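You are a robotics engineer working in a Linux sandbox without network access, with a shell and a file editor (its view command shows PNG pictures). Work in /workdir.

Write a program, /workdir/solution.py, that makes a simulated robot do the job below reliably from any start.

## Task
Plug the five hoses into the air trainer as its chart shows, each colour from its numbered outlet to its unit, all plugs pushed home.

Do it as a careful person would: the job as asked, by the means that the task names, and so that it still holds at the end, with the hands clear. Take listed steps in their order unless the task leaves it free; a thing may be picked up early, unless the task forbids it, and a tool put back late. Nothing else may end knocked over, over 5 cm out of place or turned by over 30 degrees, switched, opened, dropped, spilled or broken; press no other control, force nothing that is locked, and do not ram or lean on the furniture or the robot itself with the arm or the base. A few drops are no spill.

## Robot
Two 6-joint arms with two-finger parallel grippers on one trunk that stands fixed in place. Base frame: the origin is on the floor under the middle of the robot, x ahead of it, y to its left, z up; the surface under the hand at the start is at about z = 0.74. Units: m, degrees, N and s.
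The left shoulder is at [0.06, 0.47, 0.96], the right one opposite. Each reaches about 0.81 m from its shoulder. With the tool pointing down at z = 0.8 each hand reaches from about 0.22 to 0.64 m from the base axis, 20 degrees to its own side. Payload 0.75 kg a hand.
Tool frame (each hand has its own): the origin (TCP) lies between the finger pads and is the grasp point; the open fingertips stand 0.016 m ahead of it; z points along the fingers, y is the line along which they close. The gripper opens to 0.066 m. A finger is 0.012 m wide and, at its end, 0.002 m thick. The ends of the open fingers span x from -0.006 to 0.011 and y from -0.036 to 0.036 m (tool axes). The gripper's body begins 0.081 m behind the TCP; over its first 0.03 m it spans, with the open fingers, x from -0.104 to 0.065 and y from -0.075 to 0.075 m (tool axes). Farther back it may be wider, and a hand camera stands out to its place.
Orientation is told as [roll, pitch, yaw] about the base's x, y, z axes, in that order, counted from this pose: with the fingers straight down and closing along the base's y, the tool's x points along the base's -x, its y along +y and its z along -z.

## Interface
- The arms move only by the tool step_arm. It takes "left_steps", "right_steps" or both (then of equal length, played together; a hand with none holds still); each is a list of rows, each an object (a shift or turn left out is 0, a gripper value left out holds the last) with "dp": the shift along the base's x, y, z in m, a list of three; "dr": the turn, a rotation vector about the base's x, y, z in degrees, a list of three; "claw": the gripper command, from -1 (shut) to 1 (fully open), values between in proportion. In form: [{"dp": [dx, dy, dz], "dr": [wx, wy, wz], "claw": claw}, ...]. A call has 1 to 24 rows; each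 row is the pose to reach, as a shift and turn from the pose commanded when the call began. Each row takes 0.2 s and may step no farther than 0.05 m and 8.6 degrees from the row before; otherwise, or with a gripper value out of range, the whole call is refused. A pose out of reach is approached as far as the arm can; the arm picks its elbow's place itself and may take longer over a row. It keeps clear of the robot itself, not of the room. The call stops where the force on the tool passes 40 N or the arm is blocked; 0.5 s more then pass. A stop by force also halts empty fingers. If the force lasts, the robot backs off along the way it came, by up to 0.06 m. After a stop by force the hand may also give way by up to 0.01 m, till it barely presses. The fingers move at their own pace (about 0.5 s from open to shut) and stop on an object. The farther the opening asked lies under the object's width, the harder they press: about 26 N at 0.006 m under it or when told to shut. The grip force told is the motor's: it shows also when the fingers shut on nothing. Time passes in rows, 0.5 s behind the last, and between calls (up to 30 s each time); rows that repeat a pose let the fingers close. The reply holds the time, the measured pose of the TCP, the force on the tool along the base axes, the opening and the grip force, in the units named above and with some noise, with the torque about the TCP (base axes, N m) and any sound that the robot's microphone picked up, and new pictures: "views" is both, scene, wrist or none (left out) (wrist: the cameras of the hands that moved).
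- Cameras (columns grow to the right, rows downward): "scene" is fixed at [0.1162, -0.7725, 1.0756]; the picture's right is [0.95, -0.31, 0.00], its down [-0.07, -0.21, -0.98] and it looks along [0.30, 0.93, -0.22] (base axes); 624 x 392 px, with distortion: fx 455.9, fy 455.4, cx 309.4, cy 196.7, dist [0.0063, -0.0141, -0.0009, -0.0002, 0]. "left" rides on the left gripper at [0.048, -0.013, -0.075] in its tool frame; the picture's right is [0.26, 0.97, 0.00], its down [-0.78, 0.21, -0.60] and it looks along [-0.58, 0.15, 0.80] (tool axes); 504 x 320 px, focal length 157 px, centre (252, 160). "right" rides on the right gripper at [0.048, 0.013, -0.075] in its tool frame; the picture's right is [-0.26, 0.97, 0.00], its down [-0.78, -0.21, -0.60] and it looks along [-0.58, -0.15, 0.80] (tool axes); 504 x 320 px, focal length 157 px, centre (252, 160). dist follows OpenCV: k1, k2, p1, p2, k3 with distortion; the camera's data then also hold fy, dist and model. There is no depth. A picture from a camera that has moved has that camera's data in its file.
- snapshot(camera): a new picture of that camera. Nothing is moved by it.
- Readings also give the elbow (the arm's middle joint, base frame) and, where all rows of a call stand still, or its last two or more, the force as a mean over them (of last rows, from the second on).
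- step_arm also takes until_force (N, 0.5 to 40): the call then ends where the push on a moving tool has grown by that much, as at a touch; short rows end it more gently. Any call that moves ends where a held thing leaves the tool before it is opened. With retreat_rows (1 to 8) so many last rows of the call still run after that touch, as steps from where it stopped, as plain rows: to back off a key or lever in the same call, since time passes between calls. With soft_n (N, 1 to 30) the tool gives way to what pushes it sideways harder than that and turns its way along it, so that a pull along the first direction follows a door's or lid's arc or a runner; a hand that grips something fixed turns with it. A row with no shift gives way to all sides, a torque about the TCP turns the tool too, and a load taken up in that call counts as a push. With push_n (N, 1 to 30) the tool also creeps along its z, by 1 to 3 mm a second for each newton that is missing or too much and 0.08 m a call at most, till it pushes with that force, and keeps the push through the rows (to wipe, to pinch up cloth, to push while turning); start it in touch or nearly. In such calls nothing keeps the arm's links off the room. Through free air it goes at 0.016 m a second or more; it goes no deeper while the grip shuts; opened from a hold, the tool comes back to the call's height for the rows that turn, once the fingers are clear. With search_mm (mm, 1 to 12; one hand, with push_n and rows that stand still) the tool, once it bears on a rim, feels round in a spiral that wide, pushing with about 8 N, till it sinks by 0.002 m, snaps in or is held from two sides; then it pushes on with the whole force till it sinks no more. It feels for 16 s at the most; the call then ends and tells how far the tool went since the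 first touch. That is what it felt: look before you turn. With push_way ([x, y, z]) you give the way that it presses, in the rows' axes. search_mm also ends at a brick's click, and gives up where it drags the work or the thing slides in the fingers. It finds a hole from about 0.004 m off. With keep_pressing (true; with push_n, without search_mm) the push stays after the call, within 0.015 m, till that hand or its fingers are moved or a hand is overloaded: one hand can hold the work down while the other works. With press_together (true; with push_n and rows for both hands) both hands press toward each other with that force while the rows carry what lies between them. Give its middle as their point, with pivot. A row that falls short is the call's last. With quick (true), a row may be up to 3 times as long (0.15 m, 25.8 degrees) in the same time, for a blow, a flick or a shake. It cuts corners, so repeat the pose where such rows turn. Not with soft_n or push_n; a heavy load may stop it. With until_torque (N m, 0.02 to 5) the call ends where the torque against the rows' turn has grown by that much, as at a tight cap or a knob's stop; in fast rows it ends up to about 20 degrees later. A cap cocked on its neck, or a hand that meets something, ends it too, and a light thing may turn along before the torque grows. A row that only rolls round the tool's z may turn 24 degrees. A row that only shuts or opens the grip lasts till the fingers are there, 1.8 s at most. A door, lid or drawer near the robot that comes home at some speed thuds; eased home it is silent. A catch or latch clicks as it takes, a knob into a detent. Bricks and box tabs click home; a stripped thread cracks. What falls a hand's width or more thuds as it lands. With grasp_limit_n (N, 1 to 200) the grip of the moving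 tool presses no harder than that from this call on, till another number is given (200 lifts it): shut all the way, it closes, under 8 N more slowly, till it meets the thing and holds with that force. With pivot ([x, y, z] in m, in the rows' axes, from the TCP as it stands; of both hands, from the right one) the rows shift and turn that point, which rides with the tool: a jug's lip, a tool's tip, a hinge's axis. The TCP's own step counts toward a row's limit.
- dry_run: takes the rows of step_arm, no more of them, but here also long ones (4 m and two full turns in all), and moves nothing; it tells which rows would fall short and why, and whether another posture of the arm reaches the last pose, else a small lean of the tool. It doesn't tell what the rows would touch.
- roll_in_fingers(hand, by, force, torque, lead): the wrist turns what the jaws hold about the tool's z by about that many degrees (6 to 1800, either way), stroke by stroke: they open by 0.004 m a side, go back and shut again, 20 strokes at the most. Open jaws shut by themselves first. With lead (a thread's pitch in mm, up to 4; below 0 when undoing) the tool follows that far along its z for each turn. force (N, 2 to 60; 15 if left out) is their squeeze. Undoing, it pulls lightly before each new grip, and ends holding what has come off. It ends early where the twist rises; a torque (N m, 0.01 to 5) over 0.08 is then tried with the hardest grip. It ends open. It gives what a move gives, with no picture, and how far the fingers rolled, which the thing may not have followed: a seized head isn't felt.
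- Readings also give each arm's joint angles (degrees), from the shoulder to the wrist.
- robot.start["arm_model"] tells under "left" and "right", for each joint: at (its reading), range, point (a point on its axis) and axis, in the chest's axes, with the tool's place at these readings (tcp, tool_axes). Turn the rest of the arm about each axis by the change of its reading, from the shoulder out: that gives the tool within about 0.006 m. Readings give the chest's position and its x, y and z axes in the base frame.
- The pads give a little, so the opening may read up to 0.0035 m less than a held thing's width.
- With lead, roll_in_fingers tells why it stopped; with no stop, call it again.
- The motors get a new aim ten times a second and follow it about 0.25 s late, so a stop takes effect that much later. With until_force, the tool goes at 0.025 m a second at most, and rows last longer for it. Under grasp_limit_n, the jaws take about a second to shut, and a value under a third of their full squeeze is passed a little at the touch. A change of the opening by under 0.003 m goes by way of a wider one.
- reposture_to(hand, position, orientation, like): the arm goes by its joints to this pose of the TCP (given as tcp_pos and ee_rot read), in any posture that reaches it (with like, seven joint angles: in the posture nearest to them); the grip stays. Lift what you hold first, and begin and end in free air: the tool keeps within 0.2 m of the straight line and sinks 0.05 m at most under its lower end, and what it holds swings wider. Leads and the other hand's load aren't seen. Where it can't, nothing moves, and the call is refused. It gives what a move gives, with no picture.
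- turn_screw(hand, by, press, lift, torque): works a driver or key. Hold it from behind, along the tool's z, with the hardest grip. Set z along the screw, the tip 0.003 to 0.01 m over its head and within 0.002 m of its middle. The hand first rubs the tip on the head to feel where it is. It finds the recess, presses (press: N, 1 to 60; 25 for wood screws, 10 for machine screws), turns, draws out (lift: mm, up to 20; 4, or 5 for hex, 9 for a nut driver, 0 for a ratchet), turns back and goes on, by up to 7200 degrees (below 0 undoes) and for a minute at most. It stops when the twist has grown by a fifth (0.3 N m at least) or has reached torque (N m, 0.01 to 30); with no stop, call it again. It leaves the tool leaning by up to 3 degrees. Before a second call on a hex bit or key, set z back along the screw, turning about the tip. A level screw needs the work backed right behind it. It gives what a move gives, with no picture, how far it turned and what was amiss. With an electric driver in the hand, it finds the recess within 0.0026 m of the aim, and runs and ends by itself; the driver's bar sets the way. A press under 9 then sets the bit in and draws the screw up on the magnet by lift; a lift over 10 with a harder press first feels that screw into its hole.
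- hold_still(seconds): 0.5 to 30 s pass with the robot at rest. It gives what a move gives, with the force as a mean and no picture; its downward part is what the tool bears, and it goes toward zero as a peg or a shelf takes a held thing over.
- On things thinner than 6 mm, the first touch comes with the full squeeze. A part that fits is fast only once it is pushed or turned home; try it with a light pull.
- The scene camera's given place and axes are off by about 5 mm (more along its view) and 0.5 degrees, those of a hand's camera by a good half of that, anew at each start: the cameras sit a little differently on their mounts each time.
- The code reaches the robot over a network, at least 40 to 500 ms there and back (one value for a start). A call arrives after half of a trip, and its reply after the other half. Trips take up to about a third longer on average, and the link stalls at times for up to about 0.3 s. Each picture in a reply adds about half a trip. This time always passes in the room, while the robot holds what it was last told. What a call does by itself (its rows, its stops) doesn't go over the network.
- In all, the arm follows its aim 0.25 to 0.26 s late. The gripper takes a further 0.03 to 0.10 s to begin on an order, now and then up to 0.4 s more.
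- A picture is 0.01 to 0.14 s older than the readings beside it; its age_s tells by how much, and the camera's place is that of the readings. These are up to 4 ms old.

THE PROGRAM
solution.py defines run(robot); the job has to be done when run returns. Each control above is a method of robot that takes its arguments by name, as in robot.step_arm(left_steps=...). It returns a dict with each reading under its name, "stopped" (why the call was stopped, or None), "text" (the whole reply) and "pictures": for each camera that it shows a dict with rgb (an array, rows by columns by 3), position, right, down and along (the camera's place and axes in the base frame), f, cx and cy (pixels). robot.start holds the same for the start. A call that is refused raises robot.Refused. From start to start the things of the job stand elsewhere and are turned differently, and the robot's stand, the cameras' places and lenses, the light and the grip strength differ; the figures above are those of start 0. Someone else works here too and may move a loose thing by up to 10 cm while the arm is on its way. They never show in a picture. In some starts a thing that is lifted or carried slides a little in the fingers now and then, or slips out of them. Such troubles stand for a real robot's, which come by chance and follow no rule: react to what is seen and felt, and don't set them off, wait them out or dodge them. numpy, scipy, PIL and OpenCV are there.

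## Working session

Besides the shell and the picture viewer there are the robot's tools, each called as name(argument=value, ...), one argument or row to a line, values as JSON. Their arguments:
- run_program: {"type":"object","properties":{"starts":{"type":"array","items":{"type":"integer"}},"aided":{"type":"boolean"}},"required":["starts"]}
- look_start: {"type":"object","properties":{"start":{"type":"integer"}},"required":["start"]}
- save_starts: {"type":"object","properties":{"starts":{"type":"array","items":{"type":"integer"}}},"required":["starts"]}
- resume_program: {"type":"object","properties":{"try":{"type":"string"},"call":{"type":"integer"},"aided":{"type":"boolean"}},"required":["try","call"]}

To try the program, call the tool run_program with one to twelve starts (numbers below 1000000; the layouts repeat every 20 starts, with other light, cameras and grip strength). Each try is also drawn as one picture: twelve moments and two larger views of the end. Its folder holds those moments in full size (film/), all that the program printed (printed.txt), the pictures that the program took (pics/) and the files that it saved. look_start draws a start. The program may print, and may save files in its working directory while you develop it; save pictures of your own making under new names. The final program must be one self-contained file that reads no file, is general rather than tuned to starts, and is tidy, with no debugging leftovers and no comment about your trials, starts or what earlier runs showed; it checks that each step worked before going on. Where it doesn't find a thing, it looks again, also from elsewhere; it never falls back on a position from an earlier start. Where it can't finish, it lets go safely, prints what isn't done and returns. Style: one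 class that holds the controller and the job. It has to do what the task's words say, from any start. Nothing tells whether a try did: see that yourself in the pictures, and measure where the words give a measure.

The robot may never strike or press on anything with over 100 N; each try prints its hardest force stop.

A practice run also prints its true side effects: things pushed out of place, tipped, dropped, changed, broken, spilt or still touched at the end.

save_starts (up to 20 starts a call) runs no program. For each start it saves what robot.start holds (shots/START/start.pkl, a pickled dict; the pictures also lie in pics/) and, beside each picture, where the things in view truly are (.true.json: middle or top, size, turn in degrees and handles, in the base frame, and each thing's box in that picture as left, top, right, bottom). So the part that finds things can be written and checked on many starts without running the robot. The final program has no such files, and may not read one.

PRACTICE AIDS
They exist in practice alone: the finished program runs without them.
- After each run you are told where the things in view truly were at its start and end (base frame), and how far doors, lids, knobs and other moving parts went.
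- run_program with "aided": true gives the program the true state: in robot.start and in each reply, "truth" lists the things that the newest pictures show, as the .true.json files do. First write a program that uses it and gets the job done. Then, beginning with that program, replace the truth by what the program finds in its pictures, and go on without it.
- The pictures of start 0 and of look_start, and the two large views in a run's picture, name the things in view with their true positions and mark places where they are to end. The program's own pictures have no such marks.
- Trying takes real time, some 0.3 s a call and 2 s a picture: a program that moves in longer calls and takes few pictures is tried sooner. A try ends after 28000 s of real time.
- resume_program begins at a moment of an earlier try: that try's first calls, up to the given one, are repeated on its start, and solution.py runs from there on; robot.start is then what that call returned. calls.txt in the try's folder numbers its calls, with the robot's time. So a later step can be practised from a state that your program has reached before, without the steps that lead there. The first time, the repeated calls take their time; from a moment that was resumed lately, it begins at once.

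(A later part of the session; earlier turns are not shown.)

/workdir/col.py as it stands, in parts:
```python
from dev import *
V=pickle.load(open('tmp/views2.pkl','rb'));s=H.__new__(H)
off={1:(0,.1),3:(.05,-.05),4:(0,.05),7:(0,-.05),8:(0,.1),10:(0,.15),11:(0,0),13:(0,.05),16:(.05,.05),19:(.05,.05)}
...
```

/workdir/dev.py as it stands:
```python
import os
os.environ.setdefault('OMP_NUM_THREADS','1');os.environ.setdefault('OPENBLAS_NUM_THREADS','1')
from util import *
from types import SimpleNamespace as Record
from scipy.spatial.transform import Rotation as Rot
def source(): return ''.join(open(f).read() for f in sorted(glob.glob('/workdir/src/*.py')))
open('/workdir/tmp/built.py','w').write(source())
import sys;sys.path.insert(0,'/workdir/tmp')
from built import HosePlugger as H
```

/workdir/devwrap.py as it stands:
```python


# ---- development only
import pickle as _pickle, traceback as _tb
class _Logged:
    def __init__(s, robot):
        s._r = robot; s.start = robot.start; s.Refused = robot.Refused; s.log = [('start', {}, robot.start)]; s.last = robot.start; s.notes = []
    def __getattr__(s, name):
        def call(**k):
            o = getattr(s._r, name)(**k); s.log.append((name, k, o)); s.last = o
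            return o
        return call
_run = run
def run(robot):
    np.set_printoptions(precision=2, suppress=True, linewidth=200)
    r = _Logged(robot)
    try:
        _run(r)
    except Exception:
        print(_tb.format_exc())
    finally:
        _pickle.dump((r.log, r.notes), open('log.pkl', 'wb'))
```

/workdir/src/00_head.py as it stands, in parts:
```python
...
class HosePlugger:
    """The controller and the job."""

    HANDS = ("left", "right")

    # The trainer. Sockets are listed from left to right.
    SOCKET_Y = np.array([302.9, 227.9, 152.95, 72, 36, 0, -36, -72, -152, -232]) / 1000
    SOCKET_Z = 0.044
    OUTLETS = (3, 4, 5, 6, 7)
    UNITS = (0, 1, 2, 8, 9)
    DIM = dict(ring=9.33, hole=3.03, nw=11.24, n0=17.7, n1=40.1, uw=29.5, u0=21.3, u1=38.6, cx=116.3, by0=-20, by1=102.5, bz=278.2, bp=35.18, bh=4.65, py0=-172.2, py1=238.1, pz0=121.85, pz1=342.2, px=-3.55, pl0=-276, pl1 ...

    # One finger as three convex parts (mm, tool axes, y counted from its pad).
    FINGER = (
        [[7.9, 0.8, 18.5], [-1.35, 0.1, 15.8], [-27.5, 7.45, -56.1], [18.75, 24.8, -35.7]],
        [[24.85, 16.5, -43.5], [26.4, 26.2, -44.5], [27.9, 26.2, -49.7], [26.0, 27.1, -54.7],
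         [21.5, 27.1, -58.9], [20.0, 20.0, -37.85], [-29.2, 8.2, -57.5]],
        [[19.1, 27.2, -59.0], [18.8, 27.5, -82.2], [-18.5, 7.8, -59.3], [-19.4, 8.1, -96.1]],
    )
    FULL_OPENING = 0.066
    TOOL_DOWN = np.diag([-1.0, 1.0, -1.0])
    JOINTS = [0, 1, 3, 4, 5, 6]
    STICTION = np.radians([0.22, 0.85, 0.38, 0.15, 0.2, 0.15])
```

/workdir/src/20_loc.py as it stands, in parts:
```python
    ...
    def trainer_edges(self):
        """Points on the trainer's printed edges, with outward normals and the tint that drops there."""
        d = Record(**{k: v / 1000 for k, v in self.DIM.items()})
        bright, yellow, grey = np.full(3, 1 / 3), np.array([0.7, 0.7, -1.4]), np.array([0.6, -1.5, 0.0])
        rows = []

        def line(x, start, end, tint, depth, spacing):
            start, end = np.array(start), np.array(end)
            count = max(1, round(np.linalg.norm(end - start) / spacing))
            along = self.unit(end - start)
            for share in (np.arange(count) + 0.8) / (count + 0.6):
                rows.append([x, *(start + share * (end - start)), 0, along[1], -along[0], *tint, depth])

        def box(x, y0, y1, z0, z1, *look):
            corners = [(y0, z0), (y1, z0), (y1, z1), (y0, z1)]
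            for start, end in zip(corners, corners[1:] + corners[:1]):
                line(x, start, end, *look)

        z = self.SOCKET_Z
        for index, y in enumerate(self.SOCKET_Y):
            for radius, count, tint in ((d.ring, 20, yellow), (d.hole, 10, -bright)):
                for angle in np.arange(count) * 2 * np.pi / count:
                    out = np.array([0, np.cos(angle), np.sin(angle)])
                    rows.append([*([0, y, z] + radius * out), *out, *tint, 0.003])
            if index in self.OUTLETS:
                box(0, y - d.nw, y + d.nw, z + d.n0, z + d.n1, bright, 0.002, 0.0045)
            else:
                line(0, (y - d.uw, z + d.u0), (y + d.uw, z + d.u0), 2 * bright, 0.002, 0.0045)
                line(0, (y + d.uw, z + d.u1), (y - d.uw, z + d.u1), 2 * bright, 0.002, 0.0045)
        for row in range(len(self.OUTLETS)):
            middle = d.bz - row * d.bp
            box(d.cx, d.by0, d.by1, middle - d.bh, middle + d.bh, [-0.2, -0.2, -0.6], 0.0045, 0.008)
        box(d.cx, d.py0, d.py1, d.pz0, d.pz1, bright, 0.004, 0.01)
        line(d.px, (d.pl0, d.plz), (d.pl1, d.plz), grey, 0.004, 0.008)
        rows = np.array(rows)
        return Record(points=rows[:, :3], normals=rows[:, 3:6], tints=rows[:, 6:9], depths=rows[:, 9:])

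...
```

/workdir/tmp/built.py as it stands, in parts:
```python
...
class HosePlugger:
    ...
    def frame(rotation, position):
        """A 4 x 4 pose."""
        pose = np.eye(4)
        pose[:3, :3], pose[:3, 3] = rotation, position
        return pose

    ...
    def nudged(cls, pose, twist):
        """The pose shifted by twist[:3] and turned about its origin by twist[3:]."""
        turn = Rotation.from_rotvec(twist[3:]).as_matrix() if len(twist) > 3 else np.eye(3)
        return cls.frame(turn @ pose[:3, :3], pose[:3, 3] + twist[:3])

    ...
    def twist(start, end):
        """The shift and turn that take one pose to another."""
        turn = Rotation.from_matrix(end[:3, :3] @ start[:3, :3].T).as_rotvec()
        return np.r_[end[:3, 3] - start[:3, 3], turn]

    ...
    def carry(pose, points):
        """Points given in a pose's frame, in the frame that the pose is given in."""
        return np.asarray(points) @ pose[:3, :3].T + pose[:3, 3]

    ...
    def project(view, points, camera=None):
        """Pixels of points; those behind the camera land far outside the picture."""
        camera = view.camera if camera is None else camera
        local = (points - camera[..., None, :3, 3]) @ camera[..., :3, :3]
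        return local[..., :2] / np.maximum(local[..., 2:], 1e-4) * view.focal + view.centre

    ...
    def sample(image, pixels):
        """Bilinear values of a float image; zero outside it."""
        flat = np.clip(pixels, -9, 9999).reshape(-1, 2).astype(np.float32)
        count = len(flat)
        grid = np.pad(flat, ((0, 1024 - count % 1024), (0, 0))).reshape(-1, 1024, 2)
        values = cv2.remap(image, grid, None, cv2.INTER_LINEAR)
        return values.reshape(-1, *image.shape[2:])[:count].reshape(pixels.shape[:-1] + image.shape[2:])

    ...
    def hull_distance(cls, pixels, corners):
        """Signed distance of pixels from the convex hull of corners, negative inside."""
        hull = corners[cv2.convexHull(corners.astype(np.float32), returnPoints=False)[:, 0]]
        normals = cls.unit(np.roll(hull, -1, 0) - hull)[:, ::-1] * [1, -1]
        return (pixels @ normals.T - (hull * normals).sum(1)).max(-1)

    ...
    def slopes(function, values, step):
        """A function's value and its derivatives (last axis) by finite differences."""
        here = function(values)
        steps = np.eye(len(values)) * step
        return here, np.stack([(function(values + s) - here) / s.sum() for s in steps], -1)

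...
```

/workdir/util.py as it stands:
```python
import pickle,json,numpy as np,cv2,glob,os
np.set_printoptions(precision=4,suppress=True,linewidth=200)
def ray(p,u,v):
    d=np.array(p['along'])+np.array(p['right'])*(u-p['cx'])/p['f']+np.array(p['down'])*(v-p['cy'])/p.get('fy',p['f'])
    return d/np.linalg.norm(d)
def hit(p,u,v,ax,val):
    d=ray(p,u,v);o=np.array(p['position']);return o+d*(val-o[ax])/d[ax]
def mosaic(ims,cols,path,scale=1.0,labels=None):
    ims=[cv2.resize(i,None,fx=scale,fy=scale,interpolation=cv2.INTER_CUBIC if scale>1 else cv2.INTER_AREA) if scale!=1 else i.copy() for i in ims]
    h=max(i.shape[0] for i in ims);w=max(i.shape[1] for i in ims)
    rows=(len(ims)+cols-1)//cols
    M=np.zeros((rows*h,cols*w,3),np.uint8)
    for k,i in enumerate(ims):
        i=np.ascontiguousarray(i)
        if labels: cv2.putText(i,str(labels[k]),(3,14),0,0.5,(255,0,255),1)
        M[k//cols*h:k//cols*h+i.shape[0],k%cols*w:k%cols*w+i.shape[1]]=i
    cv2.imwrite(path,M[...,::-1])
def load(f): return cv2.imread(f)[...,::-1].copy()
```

View /workdir/tmp/a.png

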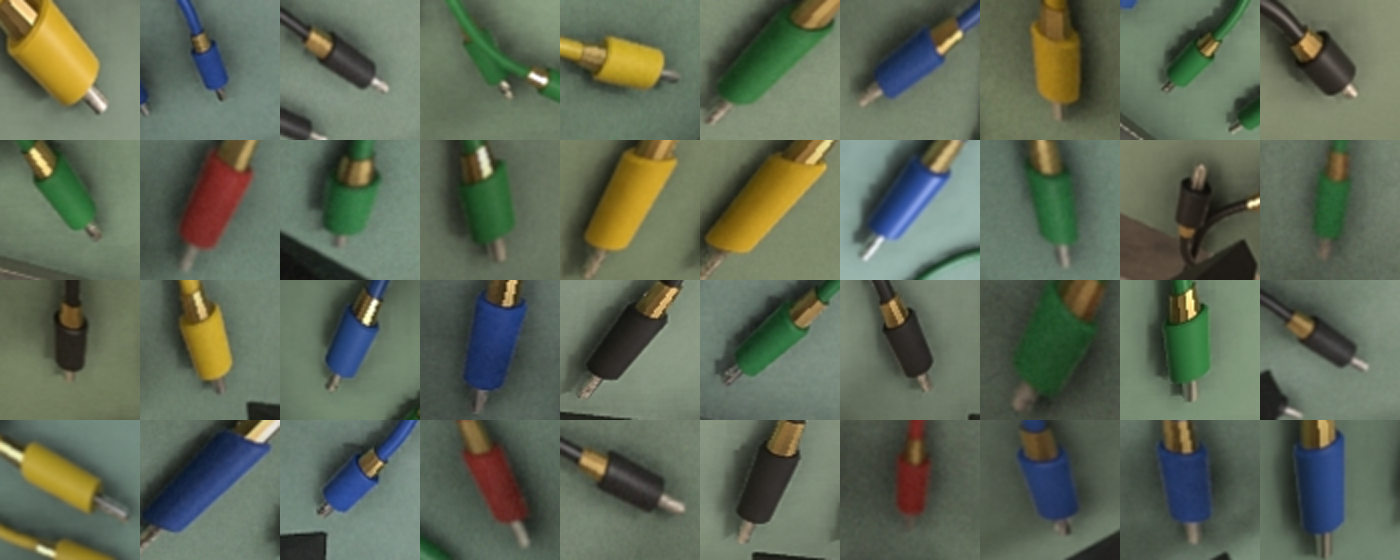

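```bash
cd /workdir; python3 - <<'E'
import re
s=open('src/00_head.py').read()
s=s.replace('SOCKET_Z = 0.044','SOCKET_Z = 0.048')
s=re.sub(r'    DIM = .*\n','''    CHART_X = 0.1163
    CHART_ROWS_Z = 0.2822 - 0.03518 * np.arange(5)

    # A plug as cylinders (from, to, radius) along its x: hose end, ferrule, body and pin.
    PLUG = np.array([[-25, -22, 3.2], [-22, -12, 4.6], [-12, 12, 7.5], [12, 26, 2.7]]) / 1000
''',s)
open('src/00_head.py','w').write(s)
s=open('src/20_loc.py').read()
s=s.replace("        d = Record(**{k: v / 1000 for k, v in self.DIM.items()})\n","")
a=s.index("        z = self.SOCKET_Z\n");b=s.index("        rows = np.array(rows)")
s=s[:a]+'''        for index, y in enumerate(self.SOCKET_Y):
            for radius, count, tint in ((0.00933, 20, yellow), (0.00303, 10, -bright)):
                for angle in np.arange(count) * 2 * np.pi / count:
                    out = np.array([0, np.cos(angle), np.sin(angle)])
                    rows.append([*([0, y, self.SOCKET_Z] + radius * out), *out, *tint, 0.003])
            if index in self.OUTLETS:
                box(0, y - 0.01124, y + 0.01124, 0.0657, 0.0881, bright, 0.002, 0.0045)
            else:
                line(0, (y - 0.0295, 0.0693), (y + 0.0295, 0.0693), 2 * bright, 0.002, 0.0045)
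                line(0, (y + 0.0295, 0.0866), (y - 0.0295, 0.0866), 2 * bright, 0.002, 0.0045)
        for z in self.CHART_ROWS_Z:
            box(self.CHART_X, -0.02, 0.1025, z - 0.00465, z + 0.00465, [-0.2, -0.2, -0.6], 0.0045, 0.008)
        box(self.CHART_X, -0.1722, 0.2381, 0.12585, 0.3462, bright, 0.004, 0.01)
        line(0.0008, (-0.276, 0), (0.345, 0), grey, 0.004, 0.008)
'''+s[b:]
open('src/20_loc.py','w').write(s)
E
cat > src/45_plugfit.py <<'E'
    # ------------------------------------------------------- a plug's exact pose

    def plug_outlines(self, view, camera, pose):
        """The rim points of each of a plug's cylinders in a picture."""
        angles = np.linspace(0, 2 * np.pi, 20, endpoint=False)
        return [self.project(view, self.carry(pose, np.vstack(
            [np.c_[np.full(20, x), radius * np.cos(angles), radius * np.sin(angles)] for x in ends])), camera)
            for *ends, radius in self.PLUG]

    def plug_layers(self, view, camera, pose, pixels):
        """The share of each pixel that shows each cylinder and, last, the background."""
        outlines = self.plug_outlines(view, camera, pose)
        eye = (camera[:3, 3] - pose[:3, 3]) @ pose[:3, 0]
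        layers = np.ones((len(outlines) + 1, *pixels.shape[:-1]))
        for part in np.argsort(np.maximum(self.PLUG[:, 0] - eye, eye - self.PLUG[:, 1])):
            layers[part] = layers[-1] * (0.5 - 0.5 * np.tanh(self.hull_distance(pixels, outlines[part]) / 0.8))
            layers[-1] -= layers[part]
        return layers

    def plug_evidence(self, view, camera, pose):
        """Normal equations that draw a plug's outlines onto the colour edges near them."""
        corners = np.vstack(self.plug_outlines(view, camera, pose))
        left, top = np.maximum(corners.min(0) - 6, 0).astype(int)
        right, bottom = np.minimum(corners.max(0) + 7, view.image.shape[1::-1]).astype(int)
        if right < left + 8 or bottom < top + 8 or (right - left) * (bottom - top) > 30000:
            return np.zeros((6, 6)), np.zeros(6)
        pixels = np.stack(np.meshgrid(np.arange(left, right), np.arange(top, bottom)), -1).astype(float)
        image = view.image[top:bottom, left:right]
        image = (image - 0.5 * image.mean(2, keepdims=True)) / (image.mean() + 10)
        layers, slope = self.slopes(lambda change: self.plug_layers(
            view, camera, pose @ self.nudged(np.eye(4), change), pixels), np.zeros(6), 1e-5)
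        cores = [layer[..., None] ** 4 + 1e-12 for layer in layers]
        colours = np.array([cv2.GaussianBlur(image * core, (0, 0), 1.3)
                            / cv2.GaussianBlur(core, (0, 0), 1.3)[..., None] for core in cores])
        miss = image - (colours * layers[..., None]).sum(0)
        slope = np.einsum("lyxc,lyxp->yxcp", colours, slope)
        trust = view.unhidden[top:bottom, left:right] * (layers[0] < 0.03) / (1 + (miss ** 2).sum(2) / 0.25 ** 2)
        weighted = (slope * trust[..., None, None]).reshape(-1, 6).T / 0.25 ** 2
        self.dev = (pixels, colours, miss, trust, slope)
        return weighted @ slope.reshape(-1, 6), weighted @ miss.ravel()

    def fit_plug(self, sights, guess, expected, spread, rounds=10):
        """A plug's pose from (view, camera) pairs, and its uncertainty; the spread is in its own axes."""
        pose, precision = guess, np.diag(np.array(spread) ** -2.0)
        for _ in range(rounds):
            evidence = [self.plug_evidence(view, camera, pose) for view, camera in sights]
            information = sum(item[0] for item in evidence) + precision
            pull = sum(item[1] for item in evidence) + precision @ self.twist(np.eye(4), np.linalg.inv(pose) @ expected)
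            change = np.linalg.solve(information, pull)
            pose = pose @ self.nudged(np.eye(4), 1.6 * change)
            if np.abs(change * [1, 1, 1, 0, 0.02, 0.02]).max() < 2e-5:
                break
        return pose, np.sqrt(np.diag(np.linalg.inv(information)))

E
cat > pl1.py <<'E'
from dev import *
import time
V=pickle.load(open('tmp/views2.pkl','rb'));s=H.__new__(H)
off={1:(0,.1),3:(.05,-.05),4:(0,.05),7:(0,-.05),8:(0,.1),10:(0,.15),11:(0,0),13:(0,.05),16:(.05,.05),19:(.05,.05)}
G={}
for v in V:
    v.camera[2,3]+=.004
    o=off[int(v.run.split('start')[1])];W=np.array([-0.5-o[0],0.053-o[1],-0.74]);v.unhidden=v.clear
    for t in v.truth:
        if 'plug' not in t['name'] or abs(t['yaw']+90)>40: continue
        c=np.array(t['centre'])+W;c[2]=.0075;T=s.frame(Rot.from_euler('z',t['yaw']+90,degrees=True).as_matrix(),c)@s.frame(np.eye(3),[-.002,0,0])
        uv=np.vstack(s.plug_outlines(v,v.camera,T))
        if s.sample(v.clear.astype('f4'),uv).min()<1 or np.linalg.norm(c-v.camera[:3,3])>.2: continue
        G.setdefault((v.run,t['name'],tuple(t['centre']),v.arm.name,v.i),[T,T,[]])[2].append(v)
print(len(G));G=dict(list(G.items())[::3])
for g in G.values(): g[2][0].image=g[2][0].image.astype('f4')
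def setx(x): s.PLUG=np.array([[-x[0]-x[1]-3,-x[0]-x[1],3.2],[-x[0]-x[1],-x[0],x[2]],[-x[0],x[0],x[3]],[x[0],x[0]+x[4],x[5]]])/1000
x=np.array([12,10,4.6,7.5,14,2.7]);sp=np.array([.003,.003,.0001,.01,.003,.1])
for it in range(9):
    A=np.zeros((6,6));b=np.zeros(6);E=[];t0=time.time()
    for k,g in G.items():
        setx(x);v=g[2][0];g[1],sd=s.fit_plug([(v,v.camera)],g[1],g[0],sp,6 if it==0 else 2)
        s.plug_evidence(v,v.camera,g[1]);px,col,miss,tr,sl=s.dev
        _,sm=s.slopes(lambda y:(setx(y),s.plug_layers(v,v.camera,g[1],px))[1],x,1e-2);sm=np.einsum("lyxc,lyxp->yxcp",col,sm)
        w=np.repeat(tr.ravel(),3)/.25**2;Jc=sl.reshape(-1,6);Jm=sm.reshape(-1,6);r=miss.ravel();Hcc=Jc.T*w@Jc+np.diag(sp**-2);Hmc=Jm.T*w@Jc
        A+=Jm.T*w@Jm-Hmc@np.linalg.solve(Hcc,Hmc.T);b+=Jm.T*w@r
        E.append(s.twist(np.eye(4),np.linalg.inv(g[0])@g[1])*[1e3,1e3,1e3,57,57,57])
    x=x+1.5*np.linalg.solve(A,b);print(x.round(2),np.mean(E,0).round(2),np.std(E,0).round(2),round(time.time()-t0))
setx(x);ims=[]
for k,g in list(G.items())[:24]:
    v=g[2][0];O=s.plug_outlines(v,v.camera,g[1]);c=np.vstack(O).mean(0).round();im=cv2.resize(cv2.getRectSubPix(v.image.astype('u1'),(61,61),tuple(c)),None,fx=3,fy=3,interpolation=cv2.INTER_CUBIC)
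    for o in O[1:]: cv2.polylines(im,[cv2.convexHull((((o-c+30.5)*3-.5)*16).astype('i4'))],True,(255,255,255),1,cv2.LINE_AA,4)
    ims.append(im)
mosaic(ims,8,'tmp/a.png')
E
python3 pl1.py
```

```text
160
[12.06  9.77  4.36  7.36 13.97  2.24] [-0.2  -0.03 -0.01  0.01 -0.    0.55] [0.43 0.47 0.01 0.03 0.02 1.28] 4
[12.08  9.82  4.24  7.31 14.08  1.91] [-0.09 -0.   -0.    0.    0.    0.57] [0.43 0.5  0.01 0.03 0.02 1.2 ] 2
[12.08  9.83  4.16  7.29 14.18  1.65] [-0.05  0.02 -0.    0.    0.    0.63] [0.43 0.52 0.01 0.03 0.02 1.19] 2
[12.07  9.96  4.11  7.28 14.22  1.5 ] [-0.02  0.03 -0.    0.01  0.    0.67] [0.43 0.54 0.01 0.03 0.02 1.13] 2
[12.06  9.95  4.07  7.27 14.23  1.42] [-0.01  0.03 -0.    0.    0.    0.71] [0.44 0.54 0.01 0.03 0.02 1.13] 2
[12.06  9.97  4.04  7.27 14.24  1.38] [0.   0.04 0.   0.   0.   0.73] [0.44 0.54 0.01 0.03 0.02 1.14] 2
[12.06  9.97  4.02  7.27 14.24  1.37] [0.01 0.04 0.   0.   0.   0.74] [0.44 0.55 0.01 0.03 0.02 1.13] 2
[12.05 10.01  4.    7.27 14.24  1.36] [0.02 0.04 0.   0.   0.   0.73] [0.44 0.55 0.01 0.03 0.02 1.13] 2
[12.05  9.98  3.99  7.27 14.24  1.35] [0.02 0.04 0.   0.   0.   0.73] [0.44 0.55 0.01 0.03 0.02 1.12] 2
```

View /workdir/tmp/a.png

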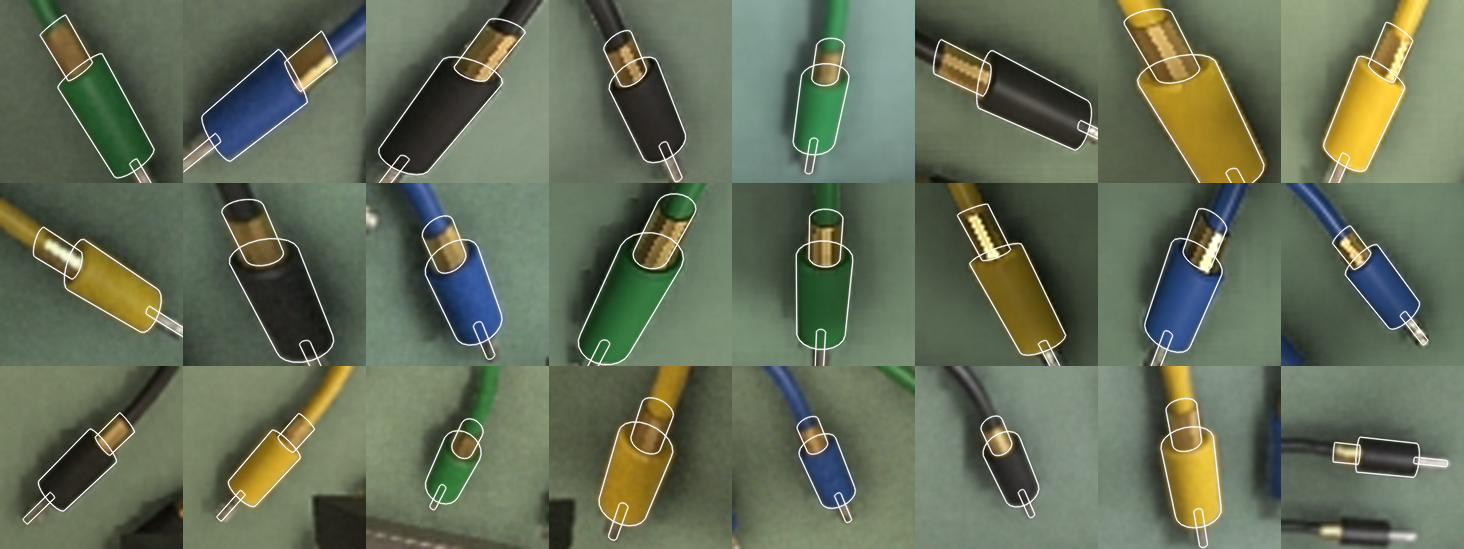

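```bash
cd /workdir; ls; ls src runs; wc -l src/*.py exp1.py devwrap.py dev.py util.py
```

```text
ba.py
base.py
col.py
dev.py
devwrap.py
err.py
exp1.py
fing.py
fing2.py
fr.py
kin.py
loc1.py
o2.py
ortho.py
pics
pl1.py
runs
sfm.py
shots
solution.py
src
start0
tmp
util.py
runs:
002_start1
003_start0
004_start0
005_start1
005_start10
005_start11
005_start13
005_start16
005_start19
005_start3
005_start4
005_start7
005_start8
006_start0

src:
00_head.py
10_geom.py
20_loc.py
25_gp.py
30_move.py
45_plugfit.py
   44 src/00_head.py
  123 src/10_geom.py
  157 src/20_loc.py
   85 src/25_gp.py
   57 src/30_move.py
   54 src/45_plugfit.py
   35 exp1.py
   22 devwrap.py
    9 dev.py
   18 util.py
  604 total
```

```bash
cd /workdir; cat src/00_head.py src/10_geom.py src/20_loc.py
```

```text
"""Plug five hoses into the air trainer as its chart shows.

All planning is done in the trainer's frame: the origin lies on the table under
the middle outlet, x points into the sockets, y to the left and z up (metres).
Each hand camera locates itself against the trainer's printed features, which
corrects the arm's own, rather rough, pose readings.
"""
from types import SimpleNamespace as Record

import cv2
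import numpy as np
from scipy import ndimage
from scipy.optimize import linear_sum_assignment
from scipy.spatial.transform import Rotation


class HosePlugger:
    """The controller and the job."""

    HANDS = ("left", "right")

    # The trainer. Sockets are listed from left to right.
    SOCKET_Y = np.array([302.9, 227.9, 152.95, 72, 36, 0, -36, -72, -152, -232]) / 1000
    SOCKET_Z = 0.048
    OUTLETS = (3, 4, 5, 6, 7)
    UNITS = (0, 1, 2, 8, 9)
    CHART_X = 0.1163
    CHART_ROWS_Z = 0.2822 - 0.03518 * np.arange(5)

    # A plug as cylinders (from, to, radius) along its x: hose end, ferrule, body and pin.
    PLUG = np.array([[-25, -22, 3.2], [-22, -12, 4.6], [-12, 12, 7.5], [12, 26, 2.7]]) / 1000

    # One finger as three convex parts (mm, tool axes, y counted from its pad).
    FINGER = (
        [[7.9, 0.8, 18.5], [-1.35, 0.1, 15.8], [-27.5, 7.45, -56.1], [18.75, 24.8, -35.7]],
        [[24.85, 16.5, -43.5], [26.4, 26.2, -44.5], [27.9, 26.2, -49.7], [26.0, 27.1, -54.7],
         [21.5, 27.1, -58.9], [20.0, 20.0, -37.85], [-29.2, 8.2, -57.5]],
        [[19.1, 27.2, -59.0], [18.8, 27.5, -82.2], [-18.5, 7.8, -59.3], [-19.4, 8.1, -96.1]],
    )
    FULL_OPENING = 0.066
    TOOL_DOWN = np.diag([-1.0, 1.0, -1.0])
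    JOINTS = [0, 1, 3, 4, 5, 6]
    STICTION = np.radians([0.22, 0.85, 0.38, 0.15, 0.2, 0.15])

    # ---------------------------------------------------------------- geometry

    @staticmethod
    def frame(rotation, position):
        """A 4 x 4 pose."""
        pose = np.eye(4)
        pose[:3, :3], pose[:3, 3] = rotation, position
        return pose

    @classmethod
    def nudged(cls, pose, twist):
        """The pose shifted by twist[:3] and turned about its origin by twist[3:]."""
        turn = Rotation.from_rotvec(twist[3:]).as_matrix() if len(twist) > 3 else np.eye(3)
        return cls.frame(turn @ pose[:3, :3], pose[:3, 3] + twist[:3])

    @staticmethod
    def twist(start, end):
        """The shift and turn that take one pose to another."""
        turn = Rotation.from_matrix(end[:3, :3] @ start[:3, :3].T).as_rotvec()
        return np.r_[end[:3, 3] - start[:3, 3], turn]

    @staticmethod
    def carry(pose, points):
        """Points given in a pose's frame, in the frame that the pose is given in."""
        return np.asarray(points) @ pose[:3, :3].T + pose[:3, 3]

    @staticmethod
    def unit(vectors):
        return vectors / (np.linalg.norm(vectors, axis=-1, keepdims=True) + 1e-12)

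    @staticmethod
    def project(view, points, camera=None):
        """Pixels of points; those behind the camera land far outside the picture."""
        camera = view.camera if camera is None else camera
        local = (points - camera[..., None, :3, 3]) @ camera[..., :3, :3]
        return local[..., :2] / np.maximum(local[..., 2:], 1e-4) * view.focal + view.centre

    @staticmethod
    def sample(image, pixels):
        """Bilinear values of a float image; zero outside it."""
        flat = np.clip(pixels, -9, 9999).reshape(-1, 2).astype(np.float32)
        count = len(flat)
        grid = np.pad(flat, ((0, 1024 - count % 1024), (0, 0))).reshape(-1, 1024, 2)
        values = cv2.remap(image, grid, None, cv2.INTER_LINEAR)
        return values.reshape(-1, *image.shape[2:])[:count].reshape(pixels.shape[:-1] + image.shape[2:])

    @classmethod
    def hull_distance(cls, pixels, corners):
        """Signed distance of pixels from the convex hull of corners, negative inside."""
        hull = corners[cv2.convexHull(corners.astype(np.float32), returnPoints=False)[:, 0]]
        normals = cls.unit(np.roll(hull, -1, 0) - hull)[:, ::-1] * [1, -1]
        return (pixels @ normals.T - (hull * normals).sum(1)).max(-1)

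    @staticmethod
    def slopes(function, values, step):
        """A function's value and its derivatives (last axis) by finite differences."""
        here = function(values)
        steps = np.eye(len(values)) * step
        return here, np.stack([(function(values + s) - here) / s.sum() for s in steps], -1)

    def best_guess(self, score, mean, covariance, count, rounds=7):
        """Maximise a score by sampling ever more closely round the best samples."""
        zero = np.zeros(len(mean))
        guesses = mean + self.random.multivariate_normal(zero, covariance, count)
        for _ in range(rounds):
            best = guesses[np.argsort(-score(guesses))[:max(20, count // 60)]]
            spread = self.random.multivariate_normal(zero, 0.3 * np.cov(best.T), count // 2)
            guesses = np.vstack([best, best[self.random.integers(len(best), size=count // 2)] + spread])
        return guesses[0]

    # -------------------------------------------------------------- kinematics

    def make_arm(self, hand):
        """Everything that is known about one arm."""
        start = self.robot.start
        model = start["arm_model"][hand]
        chest = self.frame(np.array(start["chest axes"]).T, start["chest position"])
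        tool_axes = Rotation.from_matrix(np.array(model["tool_axes"]).T).as_matrix()
        arm = Record(
            name=hand,
            home_joints=np.radians(model["at"])[self.JOINTS],
            home=chest @ self.frame(tool_axes, model["tcp"]),
            limits=np.radians(model["range"])[self.JOINTS],
            points=self.carry(chest, np.array(model["point"])[self.JOINTS]),
            axes=self.unit(np.array(model["axis"])[self.JOINTS] @ chest[:3, :3].T),
            fixes=[], weights=None, gram=None)
        self.note_readings(arm, start)
        picture = start["pictures"][hand]
        axes = Rotation.from_matrix(np.array([picture[k] for k in ("right", "down", "along")]).T)
        arm.mount = np.linalg.inv(arm.reading) @ self.frame(axes.as_matrix(), picture["position"])
        arm.side = np.sign(arm.points[0, 1])
        return arm

    def note_readings(self, arm, reply):
        turn = Rotation.from_euler("xyz", reply[arm.name + "_ee_rot"], degrees=True).as_matrix()
        arm.reading = self.frame(turn @ self.TOOL_DOWN, reply[arm.name + "_tcp_pos"])
        told = np.radians(reply[arm.name + "_joint angles"])[self.JOINTS]
        arm.joints = self.inverse(arm, arm.reading, told)[0]
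        arm.opening = reply[arm.name + "_width"]
        arm.force = np.array(reply.get(arm.name + "_mean force", reply[arm.name + "_ft_force"]))

    def forward(self, arm, joints):
        """The tool's pose as the motors would read it, and the Jacobian (base frame)."""
        turn, shift, axes, points = np.eye(3), np.zeros(3), [], []
        steps = Rotation.from_rotvec(arm.axes * (joints - arm.home_joints)[:, None]).as_matrix()
        for axis, point, step in zip(arm.axes, arm.points, steps):
            axes.append(turn @ axis)
            points.append(turn @ point + shift)
            turn, shift = turn @ step, shift + turn @ (point - step @ point)
        pose = self.frame(turn, shift) @ arm.home
        return pose, np.hstack([np.cross(axes, pose[:3, 3] - np.array(points)), axes]).T

    def inverse(self, arm, pose, joints):
        """Joint angles near the given ones for a pose, and whether they reach it."""
        for _ in range(30):
            here, jacobian = self.forward(arm, joints)
            miss = self.twist(here, pose)
            if np.abs(miss).max() < 2e-5:
                break
            step = np.linalg.solve(jacobian.T @ jacobian + 1e-5 * np.eye(6), jacobian.T @ miss)
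            joints = joints + step * min(1, 0.4 / np.abs(step).max())
        return joints, np.abs(miss).max() < 3e-4

    # ----------------------------------------------------------------- cameras

    def make_view(self, arm, picture):
        return Record(arm=arm, image=picture["rgb"].astype(np.float32), focal=picture["f"],
                      centre=np.array([picture["cx"], picture["cy"]]) - 0.5,
                      joints=arm.joints, opening=arm.opening)

    def finger_outlines(self, view, mount):
        """The corners of the fingers' parts in a picture."""
        return [self.project(view, (np.array(part) / 1000 + [0, view.opening / 2, 0]) * [1, side, 1], mount)
                for side in (-1, 1) for part in self.FINGER]

    def finger_mask(self, view, mount):
        mask = np.zeros(view.image.shape[:2], np.uint8)
        for corners in self.finger_outlines(view, mount):
            cv2.fillConvexPoly(mask, cv2.convexHull((corners * 16).astype(np.int32)), 1, shift=4)
        return mask

    def find_edges(self, view, pixels, normals, tints, reach):
        """Offset along each normal at which its tint drops most, and the contrast there."""
        offsets = np.arange(-reach - 1.5, reach + 1.6, 0.5)
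        colours = self.sample(view.image, pixels[:, None] + normals[:, None] * offsets[:, None])
        profile = (colours * tints[:, None]).sum(-1) / (colours.mean((1, 2))[:, None] + 10)
        drop = -ndimage.gaussian_filter1d(profile, 1.2, axis=1, order=1, mode="nearest")[:, 2:-2]
        offsets = offsets[3:-3]
        left, middle, right = drop[:, :-2], drop[:, 1:-1], drop[:, 2:]
        peaks = np.where((middle >= left) & (middle > right), middle, 0)
        best = np.arange(len(pixels)), np.argmax(peaks * np.exp(-0.5 * (offsets / reach) ** 2), 1)
        bend = np.maximum(2 * middle[best] - left[best] - right[best], 1e-9)
        return offsets[best[1]] + 0.25 * np.clip((right[best] - left[best]) / bend, -1, 1), 4 * peaks[best]

    def calibrate_mount(self, arm, views):
        """Find the camera's true place on the hand from the fingers' outlines."""
        spread = np.r_[np.full(3, 0.002), np.full(3, 0.003)]
        outlines = []
        for view in views:
            dark = cv2.GaussianBlur(view.image.max(2), (0, 0), 0.8)
            expected = self.finger_mask(view, arm.mount) > 0
            level = (np.median(dark[expected]) + np.median(dark[~expected])) / 2
            solid = ndimage.binary_fill_holes(ndimage.binary_opening(dark < level))
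            near = ndimage.distance_transform_edt(~expected) < 25
            rim = solid & ~ndimage.binary_erosion(solid) & near
            rows, columns = (index[::3] + 6 for index in np.nonzero(rim[6:-6, 6:-6]))
            slope = np.stack(np.gradient(ndimage.gaussian_filter(solid * 1.0, 1.5))[::-1], -1)
            pixels, normals = np.c_[columns, rows], -self.unit(slope[rows, columns])
            offset, _ = self.find_edges(view, pixels, normals, np.full((len(rows), 3), -1.0), 2.0)
            outlines.append(pixels + normals * offset[:, None])

        def misfit(change):
            mount = self.nudged(arm.mount, change)
            return np.concatenate([
                np.min([self.hull_distance(pixels, part) for part in self.finger_outlines(view, mount)], 0)
                for view, pixels in zip(views, outlines)])

        change = np.zeros(6)
        for scale in np.geomspace(10, 0.3, 16):
            miss, slope = self.slopes(misfit, change, 1e-6)
            weighted = slope.T / (scale ** 2 + miss ** 2) / (1 + (miss / (4 * scale)) ** 2) / 9
            change -= np.linalg.solve(weighted @ slope + np.diag(spread ** -2),
                                      weighted @ miss + change / spread ** 2)
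        if np.sum(np.abs(miss) < 0.6) < 130 * len(views):
            return False
        arm.mount = self.nudged(arm.mount, change)
        return True

    # ------------------------------------------------- locating at the trainer

    def trainer_edges(self):
        """Points on the trainer's printed edges, with outward normals and the tint that drops there."""
        bright, yellow, grey = np.full(3, 1 / 3), np.array([0.7, 0.7, -1.4]), np.array([0.6, -1.5, 0.0])
        rows = []

        def line(x, start, end, tint, depth, spacing):
            start, end = np.array(start), np.array(end)
            count = max(1, round(np.linalg.norm(end - start) / spacing))
            along = self.unit(end - start)
            for share in (np.arange(count) + 0.8) / (count + 0.6):
                rows.append([x, *(start + share * (end - start)), 0, along[1], -along[0], *tint, depth])

        def box(x, y0, y1, z0, z1, *look):
            corners = [(y0, z0), (y1, z0), (y1, z1), (y0, z1)]
            for start, end in zip(corners, corners[1:] + corners[:1]):
                line(x, start, end, *look)

        for index, y in enumerate(self.SOCKET_Y):
            for radius, count, tint in ((0.00933, 20, yellow), (0.00303, 10, -bright)):
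                for angle in np.arange(count) * 2 * np.pi / count:
                    out = np.array([0, np.cos(angle), np.sin(angle)])
                    rows.append([*([0, y, self.SOCKET_Z] + radius * out), *out, *tint, 0.003])
            if index in self.OUTLETS:
                box(0, y - 0.01124, y + 0.01124, 0.0657, 0.0881, bright, 0.002, 0.0045)
            else:
                line(0, (y - 0.0295, 0.0693), (y + 0.0295, 0.0693), 2 * bright, 0.002, 0.0045)
                line(0, (y + 0.0295, 0.0866), (y - 0.0295, 0.0866), 2 * bright, 0.002, 0.0045)
        for z in self.CHART_ROWS_Z:
            box(self.CHART_X, -0.02, 0.1025, z - 0.00465, z + 0.00465, [-0.2, -0.2, -0.6], 0.0045, 0.008)
        box(self.CHART_X, -0.1722, 0.2381, 0.12585, 0.3462, bright, 0.004, 0.01)
        line(0.0008, (-0.276, 0), (0.345, 0), grey, 0.004, 0.008)
        rows = np.array(rows)
        return Record(points=rows[:, :3], normals=rows[:, 3:6], tints=rows[:, 6:9], depths=rows[:, 9:])

    def visible_edges(self, view, camera):
        """Which of the trainer's edge points are neither behind the fingers nor the valves."""
        points, eye = self.edges.points, camera[:3, 3]
        over_valves = eye[2] + (points[:, 2] - eye[2]) * (0.02 - eye[0]) / (points[:, 0] - eye[0]) > 0.115
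        return (self.sample(view.clear, self.project(view, points, camera)) > 0.99) & (
            over_valves | (points[:, 0] < 0.01))

    def search_trainer(self, view, tool, covariance):
        """A rough correction of the tool's pose that lays the trainer over the picture."""
        edges = self.edges
        points, tints = edges.points[::3], edges.tints[::3]
        across = (edges.normals * edges.depths)[::3]
        precision = np.linalg.inv(covariance)

        def score(changes):
            poses = np.tile(tool, (len(changes), 1, 1))
            poses[:, :3, :3] = Rotation.from_rotvec(changes[:, 3:]).as_matrix() @ tool[:3, :3]
            poses[:, :3, 3] += changes[:, :3]
            inner, outer = (self.project(view, points + s * across, poses @ view.arm.mount) for s in (-1, 1))
            inside, outside = self.sample(view.image, inner), self.sample(view.image, outer)
            contrast = ((inside - outside) * tints).sum(-1) / ((inside + outside).mean(-1) / 2 + 10)
            seen = self.sample(view.clear, inner) * self.sample(view.clear, outer)
            surprise = ((changes @ precision) * changes).sum(1)
            return (np.clip(contrast / 0.4, -0.5, 1) * seen).sum(1) - 0.3 * surprise

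        return self.best_guess(score, np.zeros(6), 2 * covariance, 9000 if covariance[1, 1] > 1e-4 else 1500, 10)

    def fit_trainer(self, view, tool, covariance, change):
        """Refine a correction of the tool's pose on the trainer's edges."""
        edges, precision = self.edges, np.linalg.inv(covariance)
        for reach in (4.0, 3.0, 2.5, 2.0, 1.5, 1.5):
            camera = self.nudged(tool, change) @ view.arm.mount
            use = np.flatnonzero(self.visible_edges(view, camera))
            if len(use) < 20:
                return None
            points = edges.points[use]
            pixels, slope = self.slopes(
                lambda c: self.project(view, points, self.nudged(tool, c) @ view.arm.mount), change, 1e-6)
            along, out = (self.project(view, points + 1e-4 * way, camera) - pixels
                          for way in (np.cross(edges.normals[use], [1, 0, 0]), edges.normals[use]))
            normals = self.unit(along)[:, ::-1] * [1, -1]
            size = (normals * out).sum(1) * edges.depths[use, 0] / 1e-4
            normals *= np.sign(size)[:, None]
            offset, contrast = self.find_edges(view, pixels, normals, edges.tints[use], reach)
            trust = np.clip((contrast - 0.05) / 0.15, 0, 1) * np.clip(np.abs(size) / 2, 0, 1) ** 2
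            slope = (slope * normals[:, :, None]).sum(1)
            wanted = offset + slope @ change
            for scale in (reach, reach / 2, reach / 3):
                miss = wanted - slope @ change
                weighted = slope.T * trust / (1 + (miss / scale) ** 2) ** 2 / 0.6 ** 2
                change = np.linalg.solve(weighted @ slope + precision, weighted @ wanted)
        matched = (np.abs(wanted - slope @ change) < 0.7) & (contrast > 0.1)
        return Record(change=change, information=weighted @ slope, pull=weighted @ wanted,
                      matched=int(matched.sum()), share=matched.mean(),
                      dev=(use, pixels + normals * offset[:, None], normals, trust, matched))
```

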